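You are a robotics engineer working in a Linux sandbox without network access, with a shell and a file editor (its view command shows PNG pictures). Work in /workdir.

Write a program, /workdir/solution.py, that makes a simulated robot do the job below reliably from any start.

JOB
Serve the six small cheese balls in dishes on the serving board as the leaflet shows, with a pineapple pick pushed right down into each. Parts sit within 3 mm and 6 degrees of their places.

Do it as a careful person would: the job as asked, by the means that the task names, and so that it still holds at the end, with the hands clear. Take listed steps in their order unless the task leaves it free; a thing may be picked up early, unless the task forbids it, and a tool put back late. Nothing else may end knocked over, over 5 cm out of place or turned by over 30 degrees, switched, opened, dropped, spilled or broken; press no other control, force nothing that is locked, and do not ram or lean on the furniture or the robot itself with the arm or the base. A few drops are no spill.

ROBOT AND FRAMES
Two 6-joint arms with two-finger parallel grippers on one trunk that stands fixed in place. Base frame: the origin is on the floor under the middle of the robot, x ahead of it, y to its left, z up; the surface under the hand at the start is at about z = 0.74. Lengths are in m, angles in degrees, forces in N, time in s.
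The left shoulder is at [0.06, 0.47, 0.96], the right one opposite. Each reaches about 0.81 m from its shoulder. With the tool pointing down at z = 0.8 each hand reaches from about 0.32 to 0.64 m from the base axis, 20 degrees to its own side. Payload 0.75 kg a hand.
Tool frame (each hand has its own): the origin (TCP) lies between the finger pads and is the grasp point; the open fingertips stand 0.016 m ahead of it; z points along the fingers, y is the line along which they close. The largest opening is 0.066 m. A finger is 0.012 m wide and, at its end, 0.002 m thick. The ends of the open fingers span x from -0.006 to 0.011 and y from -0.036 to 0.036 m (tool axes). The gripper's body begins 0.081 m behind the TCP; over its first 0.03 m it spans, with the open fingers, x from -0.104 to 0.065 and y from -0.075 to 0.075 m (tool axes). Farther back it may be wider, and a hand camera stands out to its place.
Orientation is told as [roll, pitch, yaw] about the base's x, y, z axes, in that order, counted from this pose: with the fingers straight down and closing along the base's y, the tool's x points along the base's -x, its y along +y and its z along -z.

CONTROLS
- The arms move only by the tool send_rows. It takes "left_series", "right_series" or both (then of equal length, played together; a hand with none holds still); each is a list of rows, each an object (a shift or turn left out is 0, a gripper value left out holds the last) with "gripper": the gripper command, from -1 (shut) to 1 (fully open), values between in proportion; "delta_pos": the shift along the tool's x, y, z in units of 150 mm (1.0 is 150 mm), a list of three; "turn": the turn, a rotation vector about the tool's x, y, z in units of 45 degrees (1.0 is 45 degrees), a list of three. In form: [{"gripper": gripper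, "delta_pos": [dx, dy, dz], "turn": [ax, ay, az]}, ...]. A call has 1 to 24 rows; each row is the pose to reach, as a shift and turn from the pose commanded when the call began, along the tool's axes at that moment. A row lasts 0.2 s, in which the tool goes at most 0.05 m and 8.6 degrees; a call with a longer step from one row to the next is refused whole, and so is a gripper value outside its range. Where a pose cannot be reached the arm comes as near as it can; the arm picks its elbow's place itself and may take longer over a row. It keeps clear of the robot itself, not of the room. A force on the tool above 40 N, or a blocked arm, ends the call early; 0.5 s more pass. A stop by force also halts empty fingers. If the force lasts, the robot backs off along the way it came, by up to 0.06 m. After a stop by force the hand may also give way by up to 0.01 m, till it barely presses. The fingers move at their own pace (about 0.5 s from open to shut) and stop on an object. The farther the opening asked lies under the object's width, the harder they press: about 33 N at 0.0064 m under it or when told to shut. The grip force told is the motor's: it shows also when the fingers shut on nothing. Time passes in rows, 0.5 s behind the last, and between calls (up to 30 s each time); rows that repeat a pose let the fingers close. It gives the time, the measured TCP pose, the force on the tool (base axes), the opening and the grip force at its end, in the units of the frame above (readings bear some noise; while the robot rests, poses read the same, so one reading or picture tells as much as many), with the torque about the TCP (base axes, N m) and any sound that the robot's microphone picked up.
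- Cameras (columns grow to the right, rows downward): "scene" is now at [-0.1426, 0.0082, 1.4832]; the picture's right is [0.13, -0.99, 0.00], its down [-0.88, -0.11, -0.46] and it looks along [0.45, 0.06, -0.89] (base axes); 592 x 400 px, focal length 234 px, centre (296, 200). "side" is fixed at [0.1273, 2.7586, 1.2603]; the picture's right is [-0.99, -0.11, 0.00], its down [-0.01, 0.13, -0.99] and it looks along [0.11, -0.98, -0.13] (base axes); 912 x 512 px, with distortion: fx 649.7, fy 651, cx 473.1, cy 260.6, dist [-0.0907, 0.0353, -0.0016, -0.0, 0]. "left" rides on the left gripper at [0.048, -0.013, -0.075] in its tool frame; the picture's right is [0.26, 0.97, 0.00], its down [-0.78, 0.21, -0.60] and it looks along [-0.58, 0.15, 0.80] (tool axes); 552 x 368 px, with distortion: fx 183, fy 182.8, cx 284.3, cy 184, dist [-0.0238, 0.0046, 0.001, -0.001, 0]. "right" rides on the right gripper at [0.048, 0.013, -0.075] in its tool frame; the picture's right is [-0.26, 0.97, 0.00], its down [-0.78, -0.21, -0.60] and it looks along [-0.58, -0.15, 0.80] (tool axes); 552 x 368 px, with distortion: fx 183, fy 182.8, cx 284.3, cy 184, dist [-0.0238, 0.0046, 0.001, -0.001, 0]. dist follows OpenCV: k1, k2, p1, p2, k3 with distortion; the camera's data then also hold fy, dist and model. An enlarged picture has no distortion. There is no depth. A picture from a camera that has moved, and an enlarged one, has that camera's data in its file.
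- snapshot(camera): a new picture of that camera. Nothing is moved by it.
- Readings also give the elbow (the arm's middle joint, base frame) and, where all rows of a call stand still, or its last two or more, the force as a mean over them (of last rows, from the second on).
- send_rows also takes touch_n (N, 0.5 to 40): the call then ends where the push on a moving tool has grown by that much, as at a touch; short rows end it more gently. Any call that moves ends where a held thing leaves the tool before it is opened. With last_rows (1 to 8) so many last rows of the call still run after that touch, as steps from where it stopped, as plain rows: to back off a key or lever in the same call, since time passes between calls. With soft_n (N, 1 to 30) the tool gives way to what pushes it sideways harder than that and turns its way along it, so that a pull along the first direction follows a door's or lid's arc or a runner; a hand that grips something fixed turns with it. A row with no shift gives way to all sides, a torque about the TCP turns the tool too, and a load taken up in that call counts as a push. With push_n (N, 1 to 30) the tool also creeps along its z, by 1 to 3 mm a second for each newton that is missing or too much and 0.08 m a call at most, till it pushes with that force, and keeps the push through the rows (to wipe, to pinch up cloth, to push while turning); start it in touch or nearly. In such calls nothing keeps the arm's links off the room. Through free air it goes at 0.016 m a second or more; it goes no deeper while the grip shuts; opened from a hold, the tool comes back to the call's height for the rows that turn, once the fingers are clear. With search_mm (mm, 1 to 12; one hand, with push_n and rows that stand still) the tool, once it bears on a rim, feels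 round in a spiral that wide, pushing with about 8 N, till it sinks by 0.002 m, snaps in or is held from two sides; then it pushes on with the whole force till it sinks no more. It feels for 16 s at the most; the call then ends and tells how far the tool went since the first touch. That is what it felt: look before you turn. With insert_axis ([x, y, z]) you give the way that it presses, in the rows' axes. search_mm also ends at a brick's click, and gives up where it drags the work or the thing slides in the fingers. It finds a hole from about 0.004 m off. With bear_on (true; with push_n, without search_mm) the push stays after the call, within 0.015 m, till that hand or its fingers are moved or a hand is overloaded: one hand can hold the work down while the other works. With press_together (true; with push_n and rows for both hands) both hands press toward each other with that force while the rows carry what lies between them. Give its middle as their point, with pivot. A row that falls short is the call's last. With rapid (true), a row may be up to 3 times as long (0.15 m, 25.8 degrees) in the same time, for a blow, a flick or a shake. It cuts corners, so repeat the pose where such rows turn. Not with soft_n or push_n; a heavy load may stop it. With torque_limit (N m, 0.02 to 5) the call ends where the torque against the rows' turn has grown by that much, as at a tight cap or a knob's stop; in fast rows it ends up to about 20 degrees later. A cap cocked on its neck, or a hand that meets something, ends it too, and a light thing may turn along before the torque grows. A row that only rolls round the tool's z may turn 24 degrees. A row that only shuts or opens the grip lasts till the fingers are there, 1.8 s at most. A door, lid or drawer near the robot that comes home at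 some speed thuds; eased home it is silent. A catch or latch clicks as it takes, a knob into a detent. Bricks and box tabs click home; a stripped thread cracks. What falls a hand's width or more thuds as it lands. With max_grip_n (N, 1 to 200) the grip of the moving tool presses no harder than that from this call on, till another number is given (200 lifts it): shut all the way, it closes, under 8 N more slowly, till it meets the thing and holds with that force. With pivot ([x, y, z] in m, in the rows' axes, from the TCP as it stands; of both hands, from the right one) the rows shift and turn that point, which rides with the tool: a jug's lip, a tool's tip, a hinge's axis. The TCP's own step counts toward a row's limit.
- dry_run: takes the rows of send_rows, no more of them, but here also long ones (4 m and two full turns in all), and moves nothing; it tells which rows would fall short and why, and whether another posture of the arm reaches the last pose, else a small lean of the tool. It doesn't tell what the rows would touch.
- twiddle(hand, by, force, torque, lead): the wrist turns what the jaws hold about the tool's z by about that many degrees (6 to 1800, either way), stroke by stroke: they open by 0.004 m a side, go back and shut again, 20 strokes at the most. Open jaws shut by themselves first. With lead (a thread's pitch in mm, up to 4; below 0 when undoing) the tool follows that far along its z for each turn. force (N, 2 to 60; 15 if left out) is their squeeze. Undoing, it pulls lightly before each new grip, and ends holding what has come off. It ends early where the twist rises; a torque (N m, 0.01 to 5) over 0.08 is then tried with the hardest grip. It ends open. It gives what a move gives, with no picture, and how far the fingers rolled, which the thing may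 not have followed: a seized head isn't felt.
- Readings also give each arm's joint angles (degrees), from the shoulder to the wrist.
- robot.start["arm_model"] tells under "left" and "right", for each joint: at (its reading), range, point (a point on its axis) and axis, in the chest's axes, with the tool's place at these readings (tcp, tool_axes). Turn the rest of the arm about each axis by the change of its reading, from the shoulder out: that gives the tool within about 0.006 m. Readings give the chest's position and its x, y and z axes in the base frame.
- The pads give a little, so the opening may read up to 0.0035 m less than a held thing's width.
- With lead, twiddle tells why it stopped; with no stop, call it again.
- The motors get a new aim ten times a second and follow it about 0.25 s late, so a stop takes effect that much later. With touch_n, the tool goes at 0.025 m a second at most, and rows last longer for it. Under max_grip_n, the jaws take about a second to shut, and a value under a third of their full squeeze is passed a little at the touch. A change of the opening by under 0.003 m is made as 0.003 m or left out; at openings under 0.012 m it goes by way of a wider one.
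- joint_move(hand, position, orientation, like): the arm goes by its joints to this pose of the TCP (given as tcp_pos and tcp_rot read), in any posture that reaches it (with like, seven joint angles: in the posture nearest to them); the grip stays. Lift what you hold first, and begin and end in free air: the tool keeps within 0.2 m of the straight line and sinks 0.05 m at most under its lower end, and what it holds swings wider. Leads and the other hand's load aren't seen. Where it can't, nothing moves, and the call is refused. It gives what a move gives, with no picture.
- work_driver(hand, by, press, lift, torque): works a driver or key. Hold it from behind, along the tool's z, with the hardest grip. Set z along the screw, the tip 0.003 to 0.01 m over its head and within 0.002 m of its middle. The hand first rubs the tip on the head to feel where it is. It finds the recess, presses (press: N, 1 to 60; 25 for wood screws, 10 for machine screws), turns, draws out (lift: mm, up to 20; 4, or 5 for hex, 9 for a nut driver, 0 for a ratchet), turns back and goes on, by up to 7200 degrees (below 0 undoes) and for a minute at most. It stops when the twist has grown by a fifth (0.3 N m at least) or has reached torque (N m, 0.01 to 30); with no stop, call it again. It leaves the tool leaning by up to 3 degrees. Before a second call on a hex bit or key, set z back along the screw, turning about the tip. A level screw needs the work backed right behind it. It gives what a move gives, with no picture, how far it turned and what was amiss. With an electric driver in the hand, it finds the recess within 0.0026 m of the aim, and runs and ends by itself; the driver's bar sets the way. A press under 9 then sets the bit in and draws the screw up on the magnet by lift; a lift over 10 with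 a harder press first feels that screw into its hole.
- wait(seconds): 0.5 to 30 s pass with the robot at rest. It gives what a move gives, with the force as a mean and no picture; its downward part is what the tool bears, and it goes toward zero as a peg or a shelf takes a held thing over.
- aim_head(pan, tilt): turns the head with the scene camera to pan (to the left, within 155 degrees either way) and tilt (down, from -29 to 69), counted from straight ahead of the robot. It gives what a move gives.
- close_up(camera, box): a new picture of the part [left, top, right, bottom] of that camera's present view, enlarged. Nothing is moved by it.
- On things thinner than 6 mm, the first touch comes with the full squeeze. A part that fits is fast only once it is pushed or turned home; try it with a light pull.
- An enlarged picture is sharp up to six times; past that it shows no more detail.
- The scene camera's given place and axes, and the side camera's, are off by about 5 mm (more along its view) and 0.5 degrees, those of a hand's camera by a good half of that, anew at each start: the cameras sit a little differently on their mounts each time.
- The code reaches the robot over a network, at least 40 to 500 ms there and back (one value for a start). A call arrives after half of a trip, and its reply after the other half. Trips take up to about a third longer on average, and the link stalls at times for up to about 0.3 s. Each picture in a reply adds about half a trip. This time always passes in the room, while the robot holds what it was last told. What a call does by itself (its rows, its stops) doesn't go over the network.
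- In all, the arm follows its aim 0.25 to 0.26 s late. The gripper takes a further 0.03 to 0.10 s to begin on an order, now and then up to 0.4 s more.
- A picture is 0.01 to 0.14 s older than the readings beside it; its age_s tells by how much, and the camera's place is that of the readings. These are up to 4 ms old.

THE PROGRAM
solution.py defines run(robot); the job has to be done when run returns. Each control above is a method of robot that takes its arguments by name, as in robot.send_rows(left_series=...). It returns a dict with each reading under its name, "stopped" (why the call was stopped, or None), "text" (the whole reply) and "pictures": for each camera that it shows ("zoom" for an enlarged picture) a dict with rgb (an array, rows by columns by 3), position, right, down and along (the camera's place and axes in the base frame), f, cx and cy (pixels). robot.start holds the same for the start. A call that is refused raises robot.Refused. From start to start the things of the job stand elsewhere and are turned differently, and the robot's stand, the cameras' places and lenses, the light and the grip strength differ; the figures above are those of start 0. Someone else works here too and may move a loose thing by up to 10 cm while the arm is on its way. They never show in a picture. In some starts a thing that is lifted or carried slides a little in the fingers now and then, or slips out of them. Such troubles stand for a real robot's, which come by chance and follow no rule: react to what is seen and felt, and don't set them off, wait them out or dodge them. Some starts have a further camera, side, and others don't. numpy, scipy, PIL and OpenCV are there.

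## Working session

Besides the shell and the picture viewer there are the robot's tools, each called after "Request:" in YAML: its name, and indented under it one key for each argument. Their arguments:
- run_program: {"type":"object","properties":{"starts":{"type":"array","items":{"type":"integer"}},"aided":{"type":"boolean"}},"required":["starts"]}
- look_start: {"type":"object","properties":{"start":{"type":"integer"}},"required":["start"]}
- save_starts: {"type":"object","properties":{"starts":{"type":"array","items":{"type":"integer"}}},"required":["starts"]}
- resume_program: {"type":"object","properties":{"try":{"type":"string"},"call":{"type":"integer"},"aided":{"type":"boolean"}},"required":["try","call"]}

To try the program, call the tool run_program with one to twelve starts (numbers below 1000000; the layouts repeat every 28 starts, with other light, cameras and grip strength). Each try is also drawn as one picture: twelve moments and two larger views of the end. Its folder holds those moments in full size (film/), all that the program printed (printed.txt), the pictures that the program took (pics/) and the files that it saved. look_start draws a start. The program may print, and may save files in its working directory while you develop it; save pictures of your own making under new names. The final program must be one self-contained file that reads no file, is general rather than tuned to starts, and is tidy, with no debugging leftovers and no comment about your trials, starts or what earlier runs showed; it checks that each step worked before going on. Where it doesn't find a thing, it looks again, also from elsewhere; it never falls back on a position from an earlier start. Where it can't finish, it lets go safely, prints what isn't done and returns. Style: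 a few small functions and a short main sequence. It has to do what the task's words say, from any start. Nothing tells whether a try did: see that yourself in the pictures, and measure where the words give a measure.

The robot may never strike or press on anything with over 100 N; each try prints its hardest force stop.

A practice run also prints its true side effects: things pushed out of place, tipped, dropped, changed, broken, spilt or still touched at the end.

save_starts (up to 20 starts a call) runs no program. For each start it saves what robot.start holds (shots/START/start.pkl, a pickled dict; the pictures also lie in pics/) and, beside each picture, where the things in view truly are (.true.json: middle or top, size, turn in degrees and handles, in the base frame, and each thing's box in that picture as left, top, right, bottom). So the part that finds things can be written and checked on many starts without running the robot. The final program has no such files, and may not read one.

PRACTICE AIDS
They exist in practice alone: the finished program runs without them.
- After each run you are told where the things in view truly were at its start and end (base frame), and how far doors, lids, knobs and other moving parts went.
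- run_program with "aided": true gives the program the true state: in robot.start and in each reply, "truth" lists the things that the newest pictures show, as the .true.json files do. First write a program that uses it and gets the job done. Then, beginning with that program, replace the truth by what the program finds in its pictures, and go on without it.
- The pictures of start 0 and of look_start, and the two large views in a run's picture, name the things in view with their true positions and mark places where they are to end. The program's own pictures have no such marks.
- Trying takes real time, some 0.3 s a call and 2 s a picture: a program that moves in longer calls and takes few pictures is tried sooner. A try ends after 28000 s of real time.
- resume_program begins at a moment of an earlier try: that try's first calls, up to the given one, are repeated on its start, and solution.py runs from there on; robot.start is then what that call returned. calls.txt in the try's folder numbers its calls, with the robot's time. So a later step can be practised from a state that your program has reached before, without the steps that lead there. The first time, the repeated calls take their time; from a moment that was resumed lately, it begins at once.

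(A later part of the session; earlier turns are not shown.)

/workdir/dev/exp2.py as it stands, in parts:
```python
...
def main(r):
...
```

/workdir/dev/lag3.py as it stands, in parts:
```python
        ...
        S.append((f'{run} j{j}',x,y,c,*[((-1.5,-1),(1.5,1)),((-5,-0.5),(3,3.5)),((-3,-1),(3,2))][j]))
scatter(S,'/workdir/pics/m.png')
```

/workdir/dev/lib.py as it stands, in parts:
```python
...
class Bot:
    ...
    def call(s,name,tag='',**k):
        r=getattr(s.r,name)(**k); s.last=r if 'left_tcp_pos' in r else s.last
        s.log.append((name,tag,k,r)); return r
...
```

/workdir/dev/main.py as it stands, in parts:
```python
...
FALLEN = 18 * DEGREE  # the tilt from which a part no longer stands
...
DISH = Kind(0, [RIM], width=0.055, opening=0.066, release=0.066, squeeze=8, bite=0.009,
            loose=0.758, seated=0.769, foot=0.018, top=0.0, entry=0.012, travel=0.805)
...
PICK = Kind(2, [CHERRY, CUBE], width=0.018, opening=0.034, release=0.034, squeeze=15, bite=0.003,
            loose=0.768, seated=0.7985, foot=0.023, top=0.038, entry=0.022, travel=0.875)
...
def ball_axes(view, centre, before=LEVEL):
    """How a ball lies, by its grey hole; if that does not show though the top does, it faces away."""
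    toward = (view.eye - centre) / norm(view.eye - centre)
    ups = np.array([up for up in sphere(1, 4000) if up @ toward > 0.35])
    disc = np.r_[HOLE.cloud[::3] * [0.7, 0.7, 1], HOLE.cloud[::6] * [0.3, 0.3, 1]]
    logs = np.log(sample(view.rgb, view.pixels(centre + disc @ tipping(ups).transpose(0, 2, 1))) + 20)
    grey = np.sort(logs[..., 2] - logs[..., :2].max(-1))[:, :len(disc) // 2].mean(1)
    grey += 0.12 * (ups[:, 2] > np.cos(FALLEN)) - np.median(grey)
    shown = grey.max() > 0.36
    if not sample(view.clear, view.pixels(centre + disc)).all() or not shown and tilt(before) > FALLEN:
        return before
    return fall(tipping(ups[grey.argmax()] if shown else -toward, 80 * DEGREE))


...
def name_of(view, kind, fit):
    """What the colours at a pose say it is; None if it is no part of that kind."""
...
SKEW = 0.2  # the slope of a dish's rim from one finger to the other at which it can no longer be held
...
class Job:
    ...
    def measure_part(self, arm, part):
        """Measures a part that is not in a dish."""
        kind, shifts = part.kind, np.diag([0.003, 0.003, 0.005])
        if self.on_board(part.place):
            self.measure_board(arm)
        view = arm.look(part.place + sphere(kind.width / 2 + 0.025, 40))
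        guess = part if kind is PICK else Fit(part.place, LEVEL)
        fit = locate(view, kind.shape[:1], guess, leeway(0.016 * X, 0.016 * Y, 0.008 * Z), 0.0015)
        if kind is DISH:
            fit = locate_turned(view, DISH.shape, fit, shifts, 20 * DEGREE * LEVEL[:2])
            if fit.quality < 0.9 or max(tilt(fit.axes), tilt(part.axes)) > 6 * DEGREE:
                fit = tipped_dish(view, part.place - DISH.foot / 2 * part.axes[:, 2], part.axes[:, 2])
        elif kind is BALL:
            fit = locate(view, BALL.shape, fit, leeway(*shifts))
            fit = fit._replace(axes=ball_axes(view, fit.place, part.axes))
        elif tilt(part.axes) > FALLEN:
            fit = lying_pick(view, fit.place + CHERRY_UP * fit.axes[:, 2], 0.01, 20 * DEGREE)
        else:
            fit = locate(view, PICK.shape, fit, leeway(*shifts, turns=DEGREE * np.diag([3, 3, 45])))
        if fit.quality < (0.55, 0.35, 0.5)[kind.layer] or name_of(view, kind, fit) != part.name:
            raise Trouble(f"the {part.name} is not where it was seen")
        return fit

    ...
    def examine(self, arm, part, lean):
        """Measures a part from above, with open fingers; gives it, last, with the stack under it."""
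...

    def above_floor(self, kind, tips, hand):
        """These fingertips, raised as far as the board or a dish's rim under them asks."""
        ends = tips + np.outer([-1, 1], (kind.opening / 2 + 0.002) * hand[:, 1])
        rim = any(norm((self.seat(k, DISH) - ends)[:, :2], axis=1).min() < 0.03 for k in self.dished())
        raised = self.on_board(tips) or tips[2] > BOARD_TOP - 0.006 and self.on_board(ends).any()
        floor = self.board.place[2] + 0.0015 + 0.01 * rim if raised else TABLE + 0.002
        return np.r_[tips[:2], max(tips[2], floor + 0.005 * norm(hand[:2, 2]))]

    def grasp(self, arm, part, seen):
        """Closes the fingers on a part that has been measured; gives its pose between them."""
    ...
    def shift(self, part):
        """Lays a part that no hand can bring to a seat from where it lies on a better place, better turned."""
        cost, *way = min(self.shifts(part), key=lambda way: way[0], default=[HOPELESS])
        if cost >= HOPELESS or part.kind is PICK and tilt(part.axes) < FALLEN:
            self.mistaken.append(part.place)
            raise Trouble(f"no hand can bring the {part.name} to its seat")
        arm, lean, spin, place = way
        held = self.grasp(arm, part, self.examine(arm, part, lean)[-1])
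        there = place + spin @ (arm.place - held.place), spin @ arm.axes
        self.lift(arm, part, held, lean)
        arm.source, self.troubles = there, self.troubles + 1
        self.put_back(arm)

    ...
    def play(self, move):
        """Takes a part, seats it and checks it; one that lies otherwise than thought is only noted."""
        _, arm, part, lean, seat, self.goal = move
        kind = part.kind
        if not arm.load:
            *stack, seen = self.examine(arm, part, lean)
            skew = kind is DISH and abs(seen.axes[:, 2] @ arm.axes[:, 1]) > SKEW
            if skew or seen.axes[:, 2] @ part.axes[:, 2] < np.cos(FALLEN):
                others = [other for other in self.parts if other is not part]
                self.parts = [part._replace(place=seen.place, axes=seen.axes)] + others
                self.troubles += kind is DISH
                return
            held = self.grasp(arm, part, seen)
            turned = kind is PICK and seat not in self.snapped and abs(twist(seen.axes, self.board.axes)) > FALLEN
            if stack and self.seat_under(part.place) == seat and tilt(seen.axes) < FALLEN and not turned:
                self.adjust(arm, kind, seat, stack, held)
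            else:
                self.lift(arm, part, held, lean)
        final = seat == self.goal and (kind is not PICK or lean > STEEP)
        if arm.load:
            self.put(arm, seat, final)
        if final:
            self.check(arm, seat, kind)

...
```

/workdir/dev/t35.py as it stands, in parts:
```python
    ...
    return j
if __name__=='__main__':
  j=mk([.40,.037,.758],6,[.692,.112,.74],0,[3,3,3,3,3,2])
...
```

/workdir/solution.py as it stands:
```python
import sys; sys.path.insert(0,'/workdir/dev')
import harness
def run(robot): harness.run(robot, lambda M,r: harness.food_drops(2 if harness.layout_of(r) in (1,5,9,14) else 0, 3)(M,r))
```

```bash
cd /workdir; python3 - <<'EOF'
s=open('dev/main.py').read()
def rep(a,b):
    global s
    assert s.count(a)==1,(s.count(a),a); s=s.replace(a,b)
rep("grey += 0.12 * (ups[:, 2] > np.cos(FALLEN)) - np.median(grey)","grey += 0.12 * (ups @ before[:, 2] > np.cos(FALLEN)) - np.median(grey)")
rep("if fit.quality < (0.55, 0.35, 0.5)[kind.layer] or name_of(view, kind, fit) != part.name:",
    "if fit.quality < (0.55, 0.35, 0.5)[kind.layer] or kind is not PICK and name_of(view, kind, fit) != part.name:")
rep('''    def above_floor(self, kind, tips, hand):''','''    def revise(self, arm, part, seen):
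        """Notes a part that lies otherwise than thought, so that its move is planned anew; tells if it does."""
        skew = part.kind is DISH and abs(seen.axes[:, 2] @ arm.axes[:, 1]) > SKEW
        otherwise = skew or seen.axes[:, 2] @ part.axes[:, 2] < np.cos(FALLEN)
        if otherwise:
            others = [other for other in self.parts if other is not part]
            self.parts = [part._replace(place=seen.place, axes=seen.axes)] + others
            self.troubles += part.kind is DISH
        return otherwise

    def above_floor(self, kind, tips, hand):''')
rep('''        held = self.grasp(arm, part, self.examine(arm, part, lean)[-1])
''','''        seen = self.examine(arm, part, lean)[-1]
        if self.revise(arm, part, seen):
            return
        held = self.grasp(arm, part, seen)
''')
rep('''            skew = kind is DISH and abs(seen.axes[:, 2] @ arm.axes[:, 1]) > SKEW
            if skew or seen.axes[:, 2] @ part.axes[:, 2] < np.cos(FALLEN):
                others = [other for other in self.parts if other is not part]
                self.parts = [part._replace(place=seen.place, axes=seen.axes)] + others
                self.troubles += kind is DISH
                return
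''','''            if self.revise(arm, part, seen):
                return
''')
rep('''        """Takes a part, seats it and checks it; one that lies otherwise than thought is only noted."""''','''        """Takes a part, seats it and checks it."""''')
open('dev/main.py','w').write(s)
EOF
awk 'length>120' dev/main.py; python3 -c "import ast;ast.parse(open('/workdir/dev/main.py').read())"; diff dev/main_v6.py dev/main.py | grep -c '^[<>]'; grep -n "def printed\|self.printed" dev/main.py
python3 - <<'EOF'
# how do lying-pick fits score on wrong things (no colour check any more)?
import glob,re
q=[]
for f in glob.glob('/workdir/runs/02[67]*/out.txt'):
    L=open(f).read().split('\n')
    for i,l in enumerate(L):
        m=re.match(r'   \d+ lying q([-\d.]+)',l)
        if m: q.append((float(m.group(1)),'T' if L[i+1].startswith('Trouble') else ''))
print(' '.join('%.2f%s'%a for a in sorted(q)))
EOF
```

```text
68
0.11T 0.13T 0.15T 0.19T 0.19T 0.20T 0.25T 0.25T 0.27T 0.34T 0.38T 0.71 0.74 0.77 0.77 0.79 0.79 0.79 0.79 0.79T 0.80 0.80 0.80 0.80 0.81 0.81 0.81 0.81 0.81 0.81 0.82 0.82 0.82 0.82 0.82 0.82 0.82 0.82 0.82 0.82 0.82 0.83 0.83 0.83 0.83 0.83 0.83 0.83 0.83 0.83 0.83 0.84 0.84 0.84 0.84 0.84 0.84 0.84 0.84 0.84 0.85 0.85 0.85 0.85 0.85 0.85 0.85 0.86 0.86 0.86 0.86 0.87
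```

```bash
cd /workdir; cp dev/main.py dev/main_v8.py; cp dev/main.py solution.py
```

```text
(no output)
```

Request:
run_program:
  starts: [281,283,284,287,288,290,291,292,294,296,297,300]

```text
start 281: the program ran to its end; ended at 1152 s after 499 calls; force stops 0; side effects: none; picture: runs/028_start281/film.png
truly, at the start (base frame, m): serving board middle [0.43, 0.02, 0.749], turned -90.0 degrees; tasting dish middle [0.293, 0.33, 0.749], turned 49.0 degrees; pecan cheese ball middle [0.328, -0.196, 0.762], turned -99.0 degrees; tasting dish middle [0.281, 0.08, 0.749], turned -31.0 degrees; chive cheese ball middle [0.399, -0.207, 0.762], turned -99.0 degrees; tasting dish middle [0.44, 0.309, 0.749], turned -9.0 degrees; paprika cheese ball middle [0.317, -0.263, 0.762], turned -99.0 degrees; tasting dish middle [0.415, 0.226, 0.749], turned -15.0 degrees; paprika cheese ball middle [0.307, -0.33, 0.762], turned -99.0 degrees; tasting dish middle [0.565, 0.276, 0.749], turned -79.0 degrees; pecan cheese ball middle [0.378, -0.341, 0.762], turned -99.0 degrees; tasting dish middle [0.577, 0.118, 0.749], turned -41.0 degrees; chive cheese ball middle [0.388, -0.274, 0.762], turned -99.0 degrees; pineapple pick middle [0.557, -0.166, 0.775], turned -82.0 degrees; pineapple pick middle [0.564, -0.211, 0.775], turned -82.0 degrees; pineapple pick middle [0.57, -0.255, 0.775], turned -82.0 degrees
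truly, at the end (base frame, m): serving board middle [0.43, 0.021, 0.749], turned -90.0 degrees; tasting dish middle [0.391, 0.051, 0.76], turned 90.0 degrees; pecan cheese ball middle [0.391, 0.13, 0.775], turned -39.0 degrees; tasting dish middle [0.468, 0.129, 0.76], turned 20.0 degrees; chive cheese ball middle [0.399, -0.207, 0.762], turned -99.0 degrees; tasting dish middle [0.393, -0.026, 0.76], turned -90.0 degrees; paprika cheese ball middle [0.317, -0.263, 0.762], turned -99.0 degrees; tasting dish middle [0.467, 0.056, 0.764], turned -37.0 degrees; paprika cheese ball middle [0.307, -0.33, 0.762], turned -99.0 degrees; tasting dish middle [0.391, 0.13, 0.76], turned -122.0 degrees; pecan cheese ball middle [0.556, 0.29, 0.757], turned 43.0 degrees; tasting dish middle [0.468, -0.029, 0.76], turned -53.0 degrees; chive cheese ball middle [0.388, -0.274, 0.762], turned -99.0 degrees; pineapple pick middle [0.557, -0.166, 0.775], turned -82.0 degrees; pineapple pick middle [0.564, -0.211, 0.775], turned -82.0 degrees; pineapple pick middle [0.57, -0.255, 0.775], turned -82.0 degrees
Trouble: a part does not show on its seat
Trouble: no pecan ball is found
Trouble: the pecan ball is not where it was seen
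Trouble: the pecan ball is not where it was seen
Trouble: the pecan ball is not where it was seen
Trouble: no pecan ball is found
Trouble: no pecan ball is found
Trouble: the pecan ball is not where it was seen
Not done: pecan ball on 1 seats, and what follows.

start 283: the program ran to its end; ended at 1715 s after 913 calls; force stops 0; side effects: none; picture: runs/028_start283/film.png
truly, at the start (base frame, m): serving board middle [0.425, 0.085, 0.749], turned 24.0 degrees; tasting dish middle [0.356, 0.396, 0.749], turned -94.0 degrees; pecan cheese ball middle [0.298, -0.199, 0.762], turned -95.0 degrees; tasting dish middle [0.305, 0.31, 0.749], turned -47.0 degrees; chive cheese ball middle [0.37, -0.205, 0.762], turned -95.0 degrees; tasting dish middle [0.47, 0.355, 0.749], turned 6.0 degrees; paprika cheese ball middle [0.293, -0.267, 0.762], turned -95.0 degrees; tasting dish middle [0.436, 0.269, 0.749], turned -93.0 degrees; paprika cheese ball middle [0.287, -0.335, 0.762], turned -95.0 degrees; tasting dish middle [0.472, 0.454, 0.749], turned -145.0 degrees; pecan cheese ball middle [0.359, -0.341, 0.762], turned -95.0 degrees; tasting dish middle [0.652, 0.252, 0.749], turned 78.0 degrees; chive cheese ball middle [0.364, -0.273, 0.762], turned -95.0 degrees; pineapple pick middle [0.564, -0.202, 0.775], turned -95.0 degrees; pineapple pick middle [0.56, -0.247, 0.775], turned -95.0 degrees; pineapple pick middle [0.556, -0.292, 0.775], turned -95.0 degrees
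truly, at the end (base frame, m): serving board middle [0.426, 0.082, 0.749], turned 24.0 degrees; tasting dish middle [0.415, 0.036, 0.76], turned -83.0 degrees; pecan cheese ball middle [0.384, 0.104, 0.775], turned -131.0 degrees; tasting dish middle [0.486, 0.066, 0.76], turned -2.0 degrees; chive cheese ball middle [0.455, 0.136, 0.775], turned -34.0 degrees; tasting dish middle [0.312, 0.073, 0.76], turned -92.0 degrees; paprika cheese ball middle [0.486, 0.066, 0.775], turned -126.0 degrees; tasting dish middle [0.343, 0.004, 0.76], turned -160.0 degrees; paprika cheese ball middle [0.312, 0.073, 0.775], turned 8.0 degrees; tasting dish middle [0.455, 0.136, 0.76], turned -151.0 degrees; pecan cheese ball middle [0.343, 0.005, 0.775], turned -1.0 degrees; tasting dish middle [0.384, 0.104, 0.76], turned 22.0 degrees; chive cheese ball middle [0.415, 0.036, 0.775], turned -118.0 degrees; pineapple pick middle [0.415, 0.036, 0.805], turned -66.0 degrees; pineapple pick middle [0.384, 0.104, 0.805], turned -66.0 degrees; pineapple pick middle [0.343, 0.005, 0.805], turned -66.0 degrees
Trouble: the paprika ball is not where it was seen
All six are served.

start 284: the program ran to its end; ended at 1477 s after 820 calls; force stops 0; side effects: none; picture: runs/028_start284/film.png
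truly, at the start (base frame, m): serving board middle [0.413, 0.025, 0.749], turned -88.0 degrees; tasting dish middle [0.379, 0.481, 0.749], turned 71.0 degrees; pecan cheese ball middle [0.32, -0.211, 0.762], turned -84.0 degrees; tasting dish middle [0.324, 0.233, 0.749], turned 13.0 degrees; chive cheese ball middle [0.391, -0.204, 0.762], turned -84.0 degrees; tasting dish middle [0.307, 0.33, 0.749], turned -89.0 degrees; paprika cheese ball middle [0.326, -0.279, 0.762], turned -84.0 degrees; tasting dish middle [0.448, 0.227, 0.749], turned -95.0 degrees; paprika cheese ball middle [0.333, -0.346, 0.762], turned -84.0 degrees; tasting dish middle [0.673, 0.368, 0.749], turned 138.0 degrees; pecan cheese ball middle [0.404, -0.339, 0.762], turned -84.0 degrees; tasting dish middle [0.524, 0.325, 0.749], turned 2.0 degrees; chive cheese ball middle [0.398, -0.272, 0.762], turned -84.0 degrees; pineapple pick middle [0.557, -0.142, 0.775], turned -90.0 degrees; pineapple pick middle [0.557, -0.187, 0.775], turned -90.0 degrees; pineapple pick middle [0.557, -0.232, 0.775], turned -90.0 degrees
truly, at the end (base frame, m): serving board middle [0.412, 0.025, 0.749], turned -88.0 degrees; tasting dish middle [0.449, 0.057, 0.76], turned 73.0 degrees; pecan cheese ball middle [0.449, 0.056, 0.775], turned -31.0 degrees; tasting dish middle [0.373, 0.055, 0.76], turned 46.0 degrees; chive cheese ball middle [0.452, -0.022, 0.775], turned -42.0 degrees; tasting dish middle [0.376, -0.024, 0.76], turned -54.0 degrees; paprika cheese ball middle [0.375, -0.024, 0.775], turned -11.0 degrees; tasting dish middle [0.447, 0.135, 0.76], turned -72.0 degrees; paprika cheese ball middle [0.447, 0.134, 0.775], turned -40.0 degrees; tasting dish middle [0.372, 0.132, 0.76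], turned 69.0 degrees; pecan cheese ball middle [0.372, 0.132, 0.775], turned -2.0 degrees; tasting dish middle [0.452, -0.022, 0.76], turned -5.0 degrees; chive cheese ball middle [0.373, 0.054, 0.775], turned -13.0 degrees; pineapple pick middle [0.373, 0.054, 0.805], turned 2.0 degrees; pineapple pick middle [0.375, -0.024, 0.805], turned 2.0 degrees; pineapple pick middle [0.452, -0.022, 0.805], turned 1.0 degrees
Trouble: the fingers missed the paprika ball
All six are served.

start 287: the program ran to its end; ended at 1357 s after 735 calls; force stops 0; side effects: none; picture: runs/028_start287/film.png
truly, at the start (base frame, m): serving board middle [0.38, -0.03, 0.749], turned -90.0 degrees; tasting dish middle [0.271, 0.287, 0.749], turned 164.0 degrees; pecan cheese ball middle [0.282, -0.273, 0.762], turned -113.0 degrees; tasting dish middle [0.225, 0.182, 0.749], turned -64.0 degrees; chive cheese ball middle [0.348, -0.302, 0.762], turned -113.0 degrees; tasting dish middle [0.447, 0.257, 0.749], turned 54.0 degrees; paprika cheese ball middle [0.255, -0.336, 0.762], turned -113.0 degrees; tasting dish middle [0.316, 0.182, 0.749], turned -139.0 degrees; paprika cheese ball middle [0.228, -0.398, 0.762], turned -113.0 degrees; tasting dish middle [0.446, 0.362, 0.749], turned 150.0 degrees; pecan cheese ball middle [0.294, -0.427, 0.762], turned -113.0 degrees; tasting dish middle [0.527, 0.136, 0.749], turned -133.0 degrees; chive cheese ball middle [0.321, -0.364, 0.762], turned -113.0 degrees; pineapple pick middle [0.5, -0.234, 0.775], turned -104.0 degrees; pineapple pick middle [0.49, -0.278, 0.775], turned -104.0 degrees; pineapple pick middle [0.479, -0.321, 0.775], turned -104.0 degrees
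truly, at the end (base frame, m): serving board middle [0.381, -0.03, 0.749], turned -90.0 degrees; tasting dish middle [0.418, 0.078, 0.76], turned -156.0 degrees; pecan cheese ball middle [0.343, 0.077, 0.775], turned -143.0 degrees; tasting dish middle [0.342, 0.0, 0.76], turned 26.0 degrees; chive cheese ball middle [0.418, -0.079, 0.775], turned -44.0 degrees; tasting dish middle [0.419, -0.079, 0.76], turned 66.0 degrees; paprika cheese ball middle [0.417, 0.077, 0.775], turned -53.0 degrees; tasting dish middle [0.342, -0.077, 0.76], turned 162.0 degrees; paprika cheese ball middle [0.341, -0.078, 0.775], turned -63.0 degrees; tasting dish middle [0.418, 0.001, 0.76], turned 161.0 degrees; pecan cheese ball middle [0.418, 0.0, 0.775], turned -144.0 degrees; tasting dish middle [0.343, 0.078, 0.76], turned -142.0 degrees; chive cheese ball middle [0.341, 0.0, 0.775], turned -135.0 degrees; pineapple pick middle [0.418, 0.0, 0.805], turned 0.0 degrees; pineapple pick middle [0.418, -0.079, 0.805], turned 1.0 degrees; pineapple pick middle [0.417, 0.077, 0.805], turned 1.0 degrees
All six are served.

start 288: the program ran to its end; ended at 1828 s after 963 calls; force stops 0; side effects: none; picture: runs/028_start288/film.png
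truly, at the start (base frame, m): serving board middle [0.502, 0.052, 0.749], turned -34.0 degrees; tasting dish middle [0.421, 0.411, 0.749], turned 61.0 degrees; pecan cheese ball middle [0.453, -0.199, 0.762], turned -116.0 degrees; tasting dish middle [0.41, 0.288, 0.749], turned 132.0 degrees; chive cheese ball middle [0.517, -0.231, 0.762], turned -116.0 degrees; tasting dish middle [0.529, 0.418, 0.749], turned -157.0 degrees; paprika cheese ball middle [0.422, -0.26, 0.762], turned -116.0 degrees; tasting dish middle [0.515, 0.304, 0.749], turned -92.0 degrees; paprika cheese ball middle [0.392, -0.321, 0.762], turned -116.0 degrees; tasting dish middle [0.746, 0.291, 0.749], turned -159.0 degrees; pecan cheese ball middle [0.456, -0.353, 0.762], turned -116.0 degrees; tasting dish middle [0.628, 0.321, 0.749], turned 58.0 degrees; chive cheese ball middle [0.487, -0.292, 0.762], turned -116.0 degrees; pineapple pick middle [0.651, -0.156, 0.775], turned -101.0 degrees; pineapple pick middle [0.643, -0.201, 0.775], turned -101.0 degrees; pineapple pick middle [0.634, -0.245, 0.775], turned -101.0 degrees
truly, at the end (base frame, m): serving board middle [0.5, 0.053, 0.749], turned -34.0 degrees; tasting dish middle [0.452, 0.037, 0.76], turned 72.0 degrees; pecan cheese ball middle [0.495, 0.101, 0.775], turned -51.0 degrees; tasting dish middle [0.497, 0.102, 0.76], turned 157.0 degrees; chive cheese ball middle [0.561, 0.059, 0.775], turned -56.0 degrees; tasting dish middle [0.388, 0.08, 0.76], turned -170.0 degrees; paprika cheese ball middle [0.432, 0.145, 0.775], turned -73.0 degrees; tasting dish middle [0.562, 0.058, 0.76], turned -87.0 degrees; paprika cheese ball middle [0.518, -0.006, 0.775], turned -50.0 degrees; tasting dish middle [0.433, 0.145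, 0.76], turned 139.0 degrees; pecan cheese ball middle [0.388, 0.08, 0.775], turned -120.0 degrees; tasting dish middle [0.518, -0.005, 0.76], turned 39.0 degrees; chive cheese ball middle [0.453, 0.037, 0.775], turned -48.0 degrees; pineapple pick middle [0.388, 0.08, 0.805], turned -33.0 degrees; pineapple pick middle [0.453, 0.037, 0.805], turned -33.0 degrees; pineapple pick middle [0.518, -0.006, 0.805], turned -34.0 degrees
Trouble: stopped in row 7 (left hand): the held thing left the tool; the commanded pose is now the measured one
All six are served.

start 290: the program ran to its end; ended at 1363 s after 764 calls; force stops 0; side effects: none; picture: runs/028_start290/film.png
truly, at the start (base frame, m): serving board middle [0.426, 0.021, 0.749], turned 17.0 degrees; tasting dish middle [0.275, 0.377, 0.749], turned -90.0 degrees; pecan cheese ball middle [0.281, -0.196, 0.762], turned -75.0 degrees; tasting dish middle [0.284, 0.265, 0.749], turned -79.0 degrees; chive cheese ball middle [0.351, -0.177, 0.762], turned -75.0 degrees; tasting dish middle [0.402, 0.378, 0.749], turned -116.0 degrees; paprika cheese ball middle [0.299, -0.262, 0.762], turned -75.0 degrees; tasting dish middle [0.444, 0.227, 0.749], turned -48.0 degrees; paprika cheese ball middle [0.317, -0.328, 0.762], turned -75.0 degrees; tasting dish middle [0.574, 0.443, 0.749], turned -140.0 degrees; pecan cheese ball middle [0.386, -0.309, 0.762], turned -75.0 degrees; tasting dish middle [0.565, 0.22, 0.749], turned -60.0 degrees; chive cheese ball middle [0.368, -0.243, 0.762], turned -75.0 degrees; pineapple pick middle [0.5, -0.17, 0.775], turned -81.0 degrees; pineapple pick middle [0.507, -0.215, 0.775], turned -81.0 degrees; pineapple pick middle [0.514, -0.259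, 0.775], turned -81.0 degrees
truly, at the end (base frame, m): serving board middle [0.426, 0.021, 0.749], turned 17.0 degrees; tasting dish middle [0.408, -0.024, 0.76], turned -25.0 degrees; pecan cheese ball middle [0.386, 0.05, 0.775], turned -118.0 degrees; tasting dish middle [0.463, 0.07, 0.76], turned -18.0 degrees; chive cheese ball middle [0.407, -0.024, 0.775], turned 3.0 degrees; tasting dish middle [0.385, 0.049, 0.76], turned -99.0 degrees; paprika cheese ball middle [0.313, 0.028, 0.775], turned -95.0 degrees; tasting dish middle [0.335, -0.047, 0.76], turned -112.0 degrees; paprika cheese ball middle [0.484, -0.003, 0.775], turned -117.0 degrees; tasting dish middle [0.311, 0.026, 0.76], turned 136.0 degrees; pecan cheese ball middle [0.334, -0.046, 0.775], turned 3.0 degrees; tasting dish middle [0.485, -0.003, 0.76], turned -90.0 degrees; chive cheese ball middle [0.462, 0.071, 0.775], turned -102.0 degrees; pineapple pick middle [0.334, -0.046, 0.805], turned -74.0 degrees; pineapple pick middle [0.484, -0.003, 0.805], turned -73.0 degrees; pineapple pick middle [0.313, 0.028, 0.805], turned 17.0 degrees
All six are served.

start 291: the program ran to its end; ended at 1891 s after 954 calls; force stops 0; side effects: none; picture: runs/028_start291/film.png
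truly, at the start (base frame, m): serving board middle [0.378, 0.016, 0.749], turned -93.0 degrees; tasting dish middle [0.354, 0.454, 0.749], turned 173.0 degrees; pecan cheese ball middle [0.287, -0.245, 0.762], turned -87.0 degrees; tasting dish middle [0.311, 0.267, 0.749], turned -173.0 degrees; chive cheese ball middle [0.359, -0.242, 0.762], turned -87.0 degrees; tasting dish middle [0.481, 0.364, 0.749], turned -158.0 degrees; paprika cheese ball middle [0.291, -0.313, 0.762], turned -87.0 degrees; tasting dish middle [0.465, 0.247, 0.749], turned -4.0 degrees; paprika cheese ball middle [0.294, -0.381, 0.762], turned -87.0 degrees; tasting dish middle [0.446, 0.478, 0.749], turned 92.0 degrees; pecan cheese ball middle [0.366, -0.377, 0.762], turned -87.0 degrees; tasting dish middle [0.603, 0.295, 0.749], turned 46.0 degrees; chive cheese ball middle [0.363, -0.309, 0.762], turned -87.0 degrees; pineapple pick middle [0.466, -0.204, 0.775], turned -77.0 degrees; pineapple pick middle [0.476, -0.248, 0.775], turned -77.0 degrees; pineapple pick middle [0.486, -0.292, 0.775], turned -77.0 degrees
truly, at the end (base frame, m): serving board middle [0.377, 0.017, 0.749], turned -93.0 degrees; tasting dish middle [0.414, -0.033, 0.76], turned 23.0 degrees; pecan cheese ball middle [0.418, 0.044, 0.775], turned -132.0 degrees; tasting dish middle [0.42, 0.124, 0.76], turned 135.0 degrees; chive cheese ball middle [0.342, 0.049, 0.775], turned -22.0 degrees; tasting dish middle [0.338, -0.03, 0.76], turned 132.0 degrees; paprika cheese ball middle [0.42, 0.123, 0.775], turned -100.0 degrees; tasting dish middle [0.418, 0.045, 0.76], turned -47.0 degrees; paprika cheese ball middle [0.338, -0.03, 0.775], turned -108.0 degrees; tasting dish middle [0.341, 0.049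, 0.76], turned -5.0 degrees; pecan cheese ball middle [0.346, 0.126, 0.775], turned -92.0 degrees; tasting dish middle [0.347, 0.125, 0.76], turned 30.0 degrees; chive cheese ball middle [0.414, -0.033, 0.775], turned -15.0 degrees; pineapple pick middle [0.346, 0.126, 0.805], turned -4.0 degrees; pineapple pick middle [0.42, 0.123, 0.805], turned 87.0 degrees; pineapple pick middle [0.418, 0.044, 0.805], turned -3.0 degrees
Trouble: the fingers missed the dish
Trouble: the pick misses the hole
All six are served.

start 292: the program ran to its end; ended at 1338 s after 735 calls; force stops 0; side effects: none; picture: runs/028_start292/film.png
truly, at the start (base frame, m): serving board middle [0.43, 0.041, 0.749], turned 6.0 degrees; tasting dish middle [0.263, 0.407, 0.749], turned -89.0 degrees; pecan cheese ball middle [0.33, -0.148, 0.762], turned -105.0 degrees; tasting dish middle [0.376, 0.365, 0.749], turned 56.0 degrees; chive cheese ball middle [0.4, -0.167, 0.762], turned -105.0 degrees; tasting dish middle [0.387, 0.49, 0.749], turned -7.0 degrees; paprika cheese ball middle [0.313, -0.214, 0.762], turned -105.0 degrees; tasting dish middle [0.389, 0.214, 0.749], turned -77.0 degrees; paprika cheese ball middle [0.296, -0.28, 0.762], turned -105.0 degrees; tasting dish middle [0.519, 0.341, 0.749], turned 14.0 degrees; pecan cheese ball middle [0.365, -0.298, 0.762], turned -105.0 degrees; tasting dish middle [0.488, 0.253, 0.749], turned -60.0 degrees; chive cheese ball middle [0.383, -0.233, 0.762], turned -105.0 degrees; pineapple pick middle [0.609, -0.182, 0.775], turned -110.0 degrees; pineapple pick middle [0.594, -0.224, 0.775], turned -110.0 degrees; pineapple pick middle [0.579, -0.266, 0.775], turned -110.0 degrees
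truly, at the end (base frame, m): serving board middle [0.43, 0.04, 0.749], turned 6.0 degrees; tasting dish middle [0.474, 0.082, 0.76], turned -75.0 degrees; pecan cheese ball middle [0.396, 0.074, 0.775], turned -58.0 degrees; tasting dish middle [0.327, -0.01, 0.76], turned 53.0 degrees; chive cheese ball middle [0.473, 0.082, 0.775], turned -129.0 degrees; tasting dish middle [0.403, -0.001, 0.76], turned -10.0 degrees; paprika cheese ball middle [0.481, 0.008, 0.775], turned -59.0 degrees; tasting dish middle [0.395, 0.074, 0.76], turned -50.0 degrees; paprika cheese ball middle [0.319, 0.066, 0.775], turned -129.0 degrees; tasting dish middle [0.482, 0.007, 0.76], turned -1.0 degrees; pecan cheese ball middle [0.328, -0.009, 0.775], turned -27.0 degrees; tasting dish middle [0.318, 0.065, 0.76], turned -86.0 degrees; chive cheese ball middle [0.404, -0.001, 0.775], turned -129.0 degrees; pineapple pick middle [0.319, 0.066, 0.805], turned 6.0 degrees; pineapple pick middle [0.404, -0.001, 0.805], turned 7.0 degrees; pineapple pick middle [0.328, -0.009, 0.805], turned 6.0 degrees
Trouble: the fingers missed the dish
All six are served.

start 294: the program ran to its end; ended at 2345 s after 1296 calls; force stops 0; side effects: none; picture: runs/028_start294/film.png
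truly, at the start (base frame, m): serving board middle [0.369, 0.002, 0.749], turned -9.0 degrees; tasting dish middle [0.276, 0.328, 0.749], turned -76.0 degrees; pecan cheese ball middle [0.279, -0.167, 0.762], turned -99.0 degrees; tasting dish middle [0.286, 0.247, 0.749], turned 89.0 degrees; chive cheese ball middle [0.35, -0.178, 0.762], turned -99.0 degrees; tasting dish middle [0.383, 0.365, 0.749], turned -112.0 degrees; paprika cheese ball middle [0.268, -0.234, 0.762], turned -99.0 degrees; tasting dish middle [0.399, 0.174, 0.749], turned -49.0 degrees; paprika cheese ball middle [0.258, -0.301, 0.762], turned -99.0 degrees; tasting dish middle [0.514, 0.342, 0.749], turned 156.0 degrees; pecan cheese ball middle [0.329, -0.312, 0.762], turned -99.0 degrees; tasting dish middle [0.513, 0.227, 0.749], turned 178.0 degrees; chive cheese ball middle [0.339, -0.245, 0.762], turned -99.0 degrees; pineapple pick middle [0.459, -0.152, 0.775], turned -83.0 degrees; pineapple pick middle [0.465, -0.196, 0.775], turned -83.0 degrees; pineapple pick middle [0.471, -0.241, 0.775], turned -83.0 degrees
truly, at the end (base frame, m): serving board middle [0.373, 0.001, 0.749], turned -9.0 degrees; tasting dish middle [0.424, 0.03, 0.76], turned -38.0 degrees; pecan cheese ball middle [0.262, -0.02, 0.775], turned -145.0 degrees; tasting dish middle [0.413, -0.044, 0.76], turned 131.0 degrees; chive cheese ball middle [0.337, -0.034, 0.775], turned -46.0 degrees; tasting dish middle [0.348, 0.042, 0.76], turned -100.0 degrees; paprika cheese ball middle [0.272, 0.053, 0.775], turned -114.0 degrees; tasting dish middle [0.336, -0.033, 0.76], turned -106.0 degrees; paprika cheese ball middle [0.414, -0.045, 0.775], turned -51.0 degrees; tasting dish middle [0.273, 0.054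, 0.76], turned 50.0 degrees; pecan cheese ball middle [0.347, 0.043, 0.775], turned -170.0 degrees; tasting dish middle [0.261, -0.02, 0.76], turned 175.0 degrees; chive cheese ball middle [0.425, 0.031, 0.775], turned -40.0 degrees; pineapple pick middle [0.337, -0.034, 0.805], turned -9.0 degrees; pineapple pick middle [0.414, -0.045, 0.805], turned -9.0 degrees; pineapple pick middle [0.425, 0.031, 0.805], turned -9.0 degrees
Trouble: stopped in row 7 (right hand): the held thing left the tool; the commanded pose is now the measured one
Trouble: a part does not show on its seat
Trouble: a part does not show on its seat
All six are served.

start 296: the program ran to its end; ended at 1682 s after 964 calls; force stops 0; side effects: none; picture: runs/028_start296/film.png
truly, at the start (base frame, m): serving board middle [0.408, 0.038, 0.749], turned 22.0 degrees; tasting dish middle [0.259, 0.454, 0.749], turned -147.0 degrees; pecan cheese ball middle [0.259, -0.266, 0.762], turned -72.0 degrees; tasting dish middle [0.297, 0.269, 0.749], turned -123.0 degrees; chive cheese ball middle [0.327, -0.243, 0.762], turned -72.0 degrees; tasting dish middle [0.392, 0.384, 0.749], turned 43.0 degrees; paprika cheese ball middle [0.28, -0.33, 0.762], turned -72.0 degrees; tasting dish middle [0.453, 0.216, 0.749], turned -90.0 degrees; paprika cheese ball middle [0.301, -0.395, 0.762], turned -72.0 degrees; tasting dish middle [0.391, 0.515, 0.749], turned -40.0 degrees; pecan cheese ball middle [0.369, -0.373, 0.762], turned -72.0 degrees; tasting dish middle [0.56, 0.242, 0.749], turned -92.0 degrees; chive cheese ball middle [0.348, -0.308, 0.762], turned -72.0 degrees; pineapple pick middle [0.536, -0.157, 0.775], turned -104.0 degrees; pineapple pick middle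 [0.525, -0.201, 0.775], turned -104.0 degrees; pineapple pick middle [0.515, -0.245, 0.775], turned -104.0 degrees
truly, at the end (base frame, m): serving board middle [0.409, 0.037, 0.749], turned 22.0 degrees; tasting dish middle [0.466, 0.02, 0.76], turned -101.0 degrees; pecan cheese ball middle [0.366, 0.06, 0.775], turned -133.0 degrees; tasting dish middle [0.396, -0.009, 0.76], turned -91.0 degrees; chive cheese ball middle [0.439, 0.09, 0.775], turned -111.0 degrees; tasting dish middle [0.365, 0.061, 0.76], turned 45.0 degrees; paprika cheese ball middle [0.467, 0.019, 0.775], turned 22.0 degrees; tasting dish middle [0.324, -0.04, 0.76], turned -109.0 degrees; paprika cheese ball middle [0.294, 0.031, 0.775], turned -69.0 degrees; tasting dish middle [0.439, 0.09, 0.76], turned -59.0 degrees; pecan cheese ball middle [0.322, -0.04, 0.775], turned 32.0 degrees; tasting dish middle [0.294, 0.03, 0.76], turned -140.0 degrees; chive cheese ball middle [0.395, -0.009, 0.775], turned 0.0 degrees; pineapple pick middle [0.467, 0.019, 0.805], turned -67.0 degrees; pineapple pick middle [0.366, 0.06, 0.805], turned -67.0 degrees; pineapple pick middle [0.322, -0.04, 0.805], turned -68.0 degrees
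Trouble: the fingers missed the paprika ball
All six are served.

start 297: the program ran to its end; ended at 1516 s after 772 calls; force stops 0; side effects: none; picture: runs/028_start297/film.png
truly, at the start (base frame, m): serving board middle [0.415, 0.048, 0.749], turned -126.0 degrees; tasting dish middle [0.291, 0.355, 0.749], turned -1.0 degrees; pecan cheese ball middle [0.291, -0.267, 0.762], turned -69.0 degrees; tasting dish middle [0.319, 0.272, 0.749], turned -87.0 degrees; chive cheese ball middle [0.358, -0.241, 0.762], turned -69.0 degrees; tasting dish middle [0.418, 0.432, 0.749], turned 42.0 degrees; paprika cheese ball middle [0.315, -0.331, 0.762], turned -69.0 degrees; tasting dish middle [0.419, 0.324, 0.749], turned 28.0 degrees; paprika cheese ball middle [0.34, -0.394, 0.762], turned -69.0 degrees; tasting dish middle [0.508, 0.437, 0.749], turned 168.0 degrees; pecan cheese ball middle [0.407, -0.368, 0.762], turned -69.0 degrees; tasting dish middle [0.516, 0.303, 0.749], turned -29.0 degrees; chive cheese ball middle [0.383, -0.305, 0.762], turned -69.0 degrees; pineapple pick middle [0.55, -0.167, 0.775], turned -92.0 degrees; pineapple pick middle [0.548, -0.212, 0.775], turned -92.0 degrees; pineapple pick middle [0.546, -0.257, 0.775], turned -92.0 degrees
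truly, at the end (base frame, m): serving board middle [0.415, 0.048, 0.749], turned -126.0 degrees; tasting dish middle [0.463, 0.05, 0.76], turned 45.0 degrees; pecan cheese ball middle [0.462, 0.05, 0.775], turned -34.0 degrees; tasting dish middle [0.355, 0.032, 0.76], turned -53.0 degrees; chive cheese ball middle [0.401, 0.094, 0.775], turned 6.0 degrees; tasting dish middle [0.418, -0.013, 0.76], turned 34.0 degrees; paprika cheese ball middle [0.355, 0.032, 0.775], turned -96.0 degrees; tasting dish middle [0.402, 0.094, 0.76], turned 43.0 degrees; paprika cheese ball middle [0.508, 0.112, 0.775], turned 68.0 degrees; tasting dish middle [0.509, 0.112, 0.76], turned 162.0 degrees; pecan cheese ball middle [0.447, 0.157, 0.775], turned 46.0 degrees; tasting dish middle [0.449, 0.157, 0.76], turned -25.0 degrees; chive cheese ball middle [0.417, -0.014, 0.775], turned -95.0 degrees; pineapple pick middle [0.462, 0.05, 0.805], turned -36.0 degrees; pineapple pick middle [0.401, 0.094, 0.805], turned -37.0 degrees; pineapple pick middle [0.508, 0.112, 0.805], turned -36.0 degrees
Trouble: the pecan ball is not where it was seen
All six are served.

start 300: the program ran to its end; ended at 2660 s after 1306 calls; force stops 2, the hardest at 40 N; side effects: none; picture: runs/028_start300/film.png
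truly, at the start (base frame, m): serving board middle [0.486, 0.053, 0.749], turned 133.0 degrees; tasting dish middle [0.366, 0.434, 0.749], turned 146.0 degrees; pecan cheese ball middle [0.367, -0.214, 0.762], turned -92.0 degrees; tasting dish middle [0.375, 0.338, 0.749], turned 171.0 degrees; chive cheese ball middle [0.439, -0.217, 0.762], turned -92.0 degrees; tasting dish middle [0.58, 0.393, 0.749], turned 163.0 degrees; paprika cheese ball middle [0.364, -0.282, 0.762], turned -92.0 degrees; tasting dish middle [0.5, 0.295, 0.749], turned -90.0 degrees; paprika cheese ball middle [0.361, -0.35, 0.762], turned -92.0 degrees; tasting dish middle [0.779, 0.367, 0.749], turned 112.0 degrees; pecan cheese ball middle [0.433, -0.353, 0.762], turned -92.0 degrees; tasting dish middle [0.598, 0.306, 0.749], turned 78.0 degrees; chive cheese ball middle [0.436, -0.285, 0.762], turned -92.0 degrees; pineapple pick middle [0.605, -0.219, 0.775], turned -109.0 degrees; pineapple pick middle [0.591, -0.262, 0.775], turned -109.0 degrees; pineapple pick middle [0.576, -0.304, 0.775], turned -109.0 degrees
truly, at the end (base frame, m): serving board middle [0.485, 0.053, 0.749], turned 133.0 degrees; tasting dish middle [0.48, 0.114, 0.76], turned 69.0 degrees; pecan cheese ball middle [0.587, 0.0, 0.775], turned -37.0 degrees; tasting dish middle [0.477, 0.004, 0.76], turned -144.0 degrees; chive cheese ball middle [0.533, 0.057, 0.775], turned -35.0 degrees; tasting dish middle [0.531, -0.051, 0.76], turned 117.0 degrees; paprika cheese ball middle [0.481, 0.113, 0.775], turned -150.0 degrees; tasting dish middle [0.533, 0.057, 0.76], turned -96.0 degrees; paprika cheese ball middle [0.53, -0.05, 0.775], turned -120.0 degrees; tasting dish middle [0.423, 0.063, 0.76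], turned 125.0 degrees; pecan cheese ball middle [0.477, 0.005, 0.775], turned -24.0 degrees; tasting dish middle [0.587, 0.002, 0.76], turned 31.0 degrees; chive cheese ball middle [0.423, 0.061, 0.775], turned -28.0 degrees; pineapple pick middle [0.423, 0.061, 0.805], turned -137.0 degrees; pineapple pick middle [0.477, 0.005, 0.805], turned -46.0 degrees; pineapple pick middle [0.495, 0.29, 0.749], turned 33.0 degrees
Trouble: stopped in row 7 (left hand): the held thing left the tool; the commanded pose is now the measured one
Trouble: no hand can bring the dish to its seat
Trouble: no hand can bring the dish to its seat
Trouble: no hand can bring the dish to its seat
Trouble: the pick misses the hole
Trouble: the pick misses the hole
Trouble: the pick misses the hole
Trouble: the pick misses the hole
Trouble: stopped in row 6 (right hand): the force on the tool passed its limit at 40 N (the readings are from after the stop); the commanded pose is now the measured one
Trouble: stopped in row 6 (left hand): the force on the tool passed its limit at 40 N (the readings are from after the stop); the commanded pose is now the measured one
Trouble: the hand does not get there
Trouble: the hand does not get there
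Not done: pick on 1 seats, and what follows.
```

```bash
cd /workdir; ls runs/028_start281 runs/028_start281/film; head -5 runs/028_start281/calls.txt | cut -c1-250; wc -l runs/028_start281/calls.txt; ls runs/028_start281/pics | wc -l
```

```text
runs/028_start281:
calls.txt
film
film.png
pics
printed.txt
solution.py

runs/028_start281/film:
00_0s.png
01_47s.png
02_83s.png
03_141s.png
04_198s.png
05_278s.png
06_390s.png
07_536s.png
08_702s.png
09_868s.png
10_1020s.png
11_1152s.png
1 2.3 s joint_move
2 3.9 s joint_move
3 5.3 s aim_head
4 5.5 s close_up
5 6.1 s close_up
499 runs/028_start281/calls.txt
290
```

View /workdir/runs/028_start281/film.png

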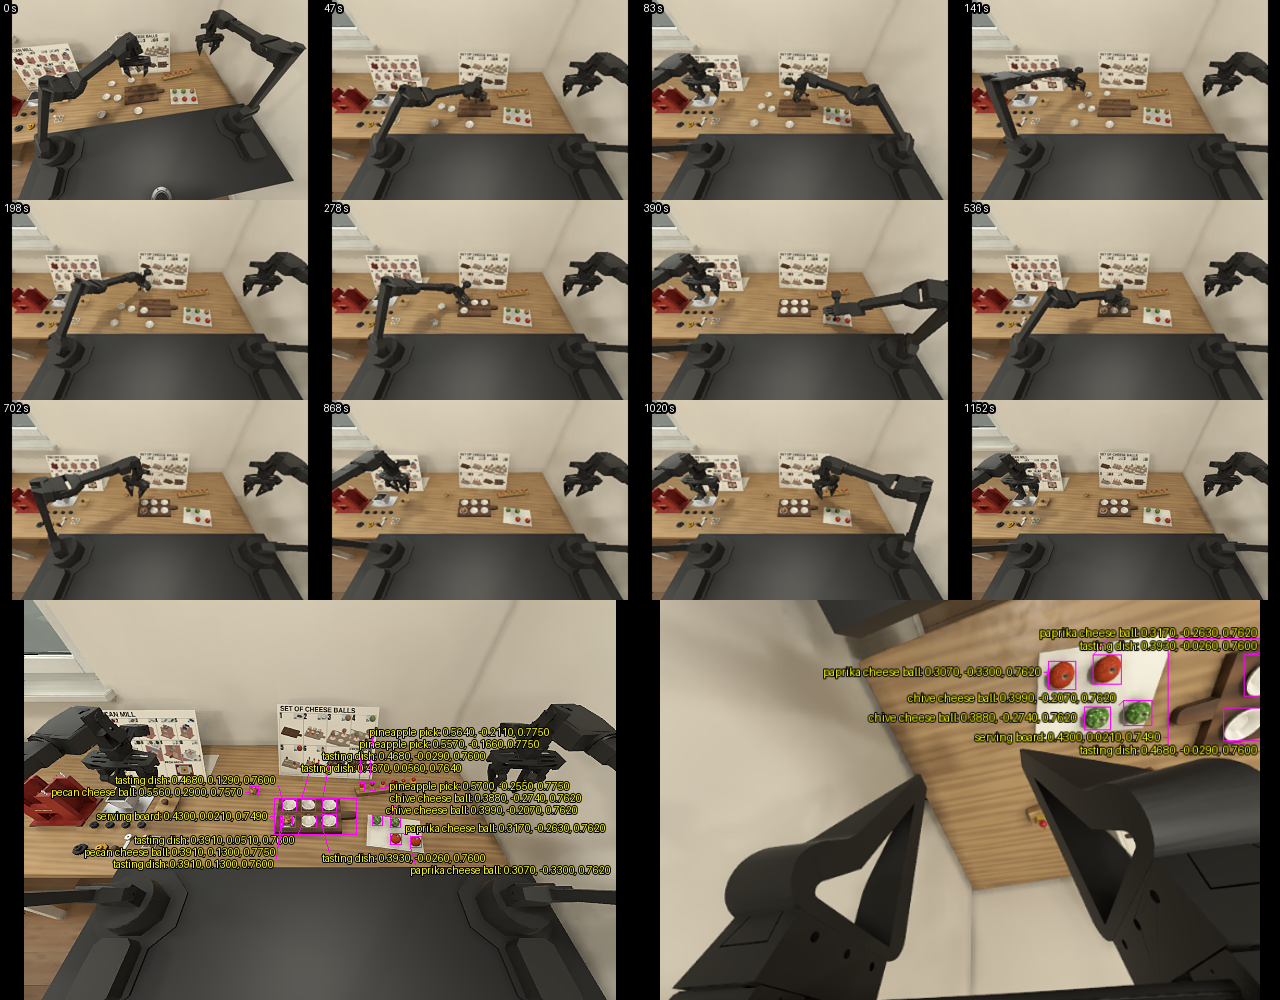

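```bash
cd /workdir; awk '$2>480 && $2<760' runs/028_start281/calls.txt | awk '{printf "%s:%d:%s ",$1,$2,substr($4,1,1)}'; echo; ls runs/028_start281/pics | grep png | tr '\n' ' ' | cut -c1-2200
```

```text
235:481:s 236:484:s 237:484:c 238:485:c 239:486:s 240:489:s 241:491:s 242:495:s 243:500:s 244:501:j 245:501:c 246:505:c 247:506:c 248:507:c 249:517:s 250:521:s 251:522:s 252:523:c 253:523:c 254:530:s 255:531:s 256:531:c 257:531:c 258:534:s 259:536:s 260:538:s 261:540:s 262:542:s 263:547:s 264:548:s 265:550:s 266:552:s 267:555:s 268:556:s 269:559:s 270:562:s 271:567:s 272:569:s 273:570:j 274:570:c 275:575:c 276:576:c 277:577:c 278:582:s 279:582:c 280:587:s 281:588:j 282:592:s 283:593:c 284:598:s 285:599:j 286:604:s 287:606:s 288:606:c 289:613:s 290:616:s 291:617:j 292:621:s 293:624:s 294:624:c 295:631:s 296:633:s 297:634:j 298:639:s 299:641:s 300:641:c 301:647:s 302:648:s 303:649:j 304:654:s 305:655:s 306:656:c 307:658:s 308:660:s 309:665:s 310:666:s 311:667:j 312:667:c 313:673:c 314:674:c 315:675:c 316:680:s 317:680:c 318:685:s 319:686:j 320:690:s 321:691:c 322:696:s 323:697:j 324:702:s 325:704:s 326:704:c 327:711:s 328:713:s 329:714:j 330:719:s 331:722:s 332:722:c 333:730:s 334:733:s 335:735:s 336:736:s 337:736:c 338:737:s 339:740:s 340:742:s 341:747:s 342:749:s 343:750:j 344:750:c 345:755:c 346:756:c 347:758:c 
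000_left.png 000_right.png 000_scene.png 000_side.png 005_zoom.png 006_zoom.png 010_zoom.png 011_zoom.png 014_zoom.png 018_zoom.png 021_zoom.png 023_zoom.png 027_zoom.png 037_zoom.png 038_zoom.png 041_zoom.png 046_zoom.png 050_zoom.png 056_zoom.png 060_zoom.png 068_zoom.png 069_zoom.png 070_zoom.png 072_zoom.png 073_zoom.png 078_zoom.png 088_zoom.png 090_zoom.png 101_zoom.png 102_zoom.png 106_zoom.png 114_zoom.png 116_zoom.png 124_zoom.png 125_zoom.png 130_zoom.png 138_zoom.png 140_zoom.png 146_zoom.png 147_zoom.png 150_zoom.png 158_zoom.png 160_zoom.png 166_zoom.png 167_zoom.png 171_zoom.png 182_zoom.png 183_zoom.png 190_zoom.png 191_zoom.png 196_zoom.png 207_zoom.png 208_zoom.png 213_zoom.png 214_zoom.png 220_zoom.png 221_zoom.png 222_zoom.png 223_zoom.png 229_zoom.png 238_zoom.png 240_zoom.png 243_zoom.png 246_zoom.png 250_zoom.png 254_zoom.png 255_zoom.png 261_zoom.png 270_zoom.png 272_zoom.png 275_zoom.png 279_zoom.png 280_zoom.png 287_zoom.png 288_zoom.png 289_zoom.png 290_zoom.png 295_zoom.png 296_zoom.png 299_zoom.png 300_zoom.png 319_zoom.png 320_zoom.png 321_zoom.png 322_zoom.png 324_zoom.png 328_zoom.png 334_zoom.png 340_zoom.png 347_zoom.png 353_zoom.png 360_zoom.png 361_zoom.png 362_zoom.png 363_zoom.png 365_zoom.png 369_zoom.png 375_zoom.png 381_zoom.png 386_zoom.png 394_zoom.png 395_zoom.png 396_zoom.png 397_zoom.png 399_zoom.png 403_zoom.png 409_zoom.png 415_zoom.png 420_zoom.png 428_zoom.png 429_zoom.png 430_zoom.png 431_zoom.png 433_zoom.png 437_zoom.png 438_zoom.png 445_zoom.png 446_zoom.png 447_zoom.png 448_zoom.png 450_zoom.png 454_zoom.png 459_zoom.png 466_zoom.png 472_zoom.png 478_zoom.png 485_zoom.png 486_zoom.png 487_zoom.png 488_zoom.png 490_zoom.png 494_zoom.png 499_zoom.png 506_zoom.png 512_zoom.png 518_zoom.png 524_zoom.png 525_zoom.png 526_zoom.png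 527_zoom.png 530_zoom.png 534_zoom.png 539_zoom.png 545_zoom.png 551_zoom.png 
```

```bash
cd /workdir; cat > dev/show.py <<'EOF'
"""show.py RUN cols scale call... : montage of the pictures of those calls (a-b: all pictures in the range)"""
import sys,glob,cv2,numpy as np
def table(run):
    C=[l.split() for l in open(f'/workdir/runs/{run}/calls.txt')]; P=sorted(glob.glob(f'/workdir/runs/{run}/pics/*_zoom.png'),key=lambda p:int(p.split('/')[-1].split('_')[0]))
    return dict(zip([int(c[0]) for c in C if c[3]=='close_up'],P))
if __name__=='__main__':
    T=table(sys.argv[1]); cols=int(sys.argv[2]); sc=float(sys.argv[3]); ns=[]
    for a in sys.argv[4:]:
        lo,hi=map(int,(a.split('-')*2)[:2]); ns+=[n for n in T if lo<=n<=hi]
    w,h=int(552*sc),int(372*sc); ims=[]
    for n in ns:
        im=cv2.resize(cv2.imread(T[n]),(w,h),interpolation=cv2.INTER_AREA); cv2.putText(im,str(n),(3,16),0,0.55,(0,255,255),1,cv2.LINE_AA); ims.append(im)
    ims+=[np.zeros_like(ims[0])]*(-len(ims)%cols)
    cv2.imwrite('/workdir/pics/m.png',np.vstack([np.hstack(ims[i:i+cols]) for i in range(0,len(ims),cols)]))
EOF
python3 dev/show.py 028_start281 4 0.6 195-257 337 | head
```

```text
(no output)
```

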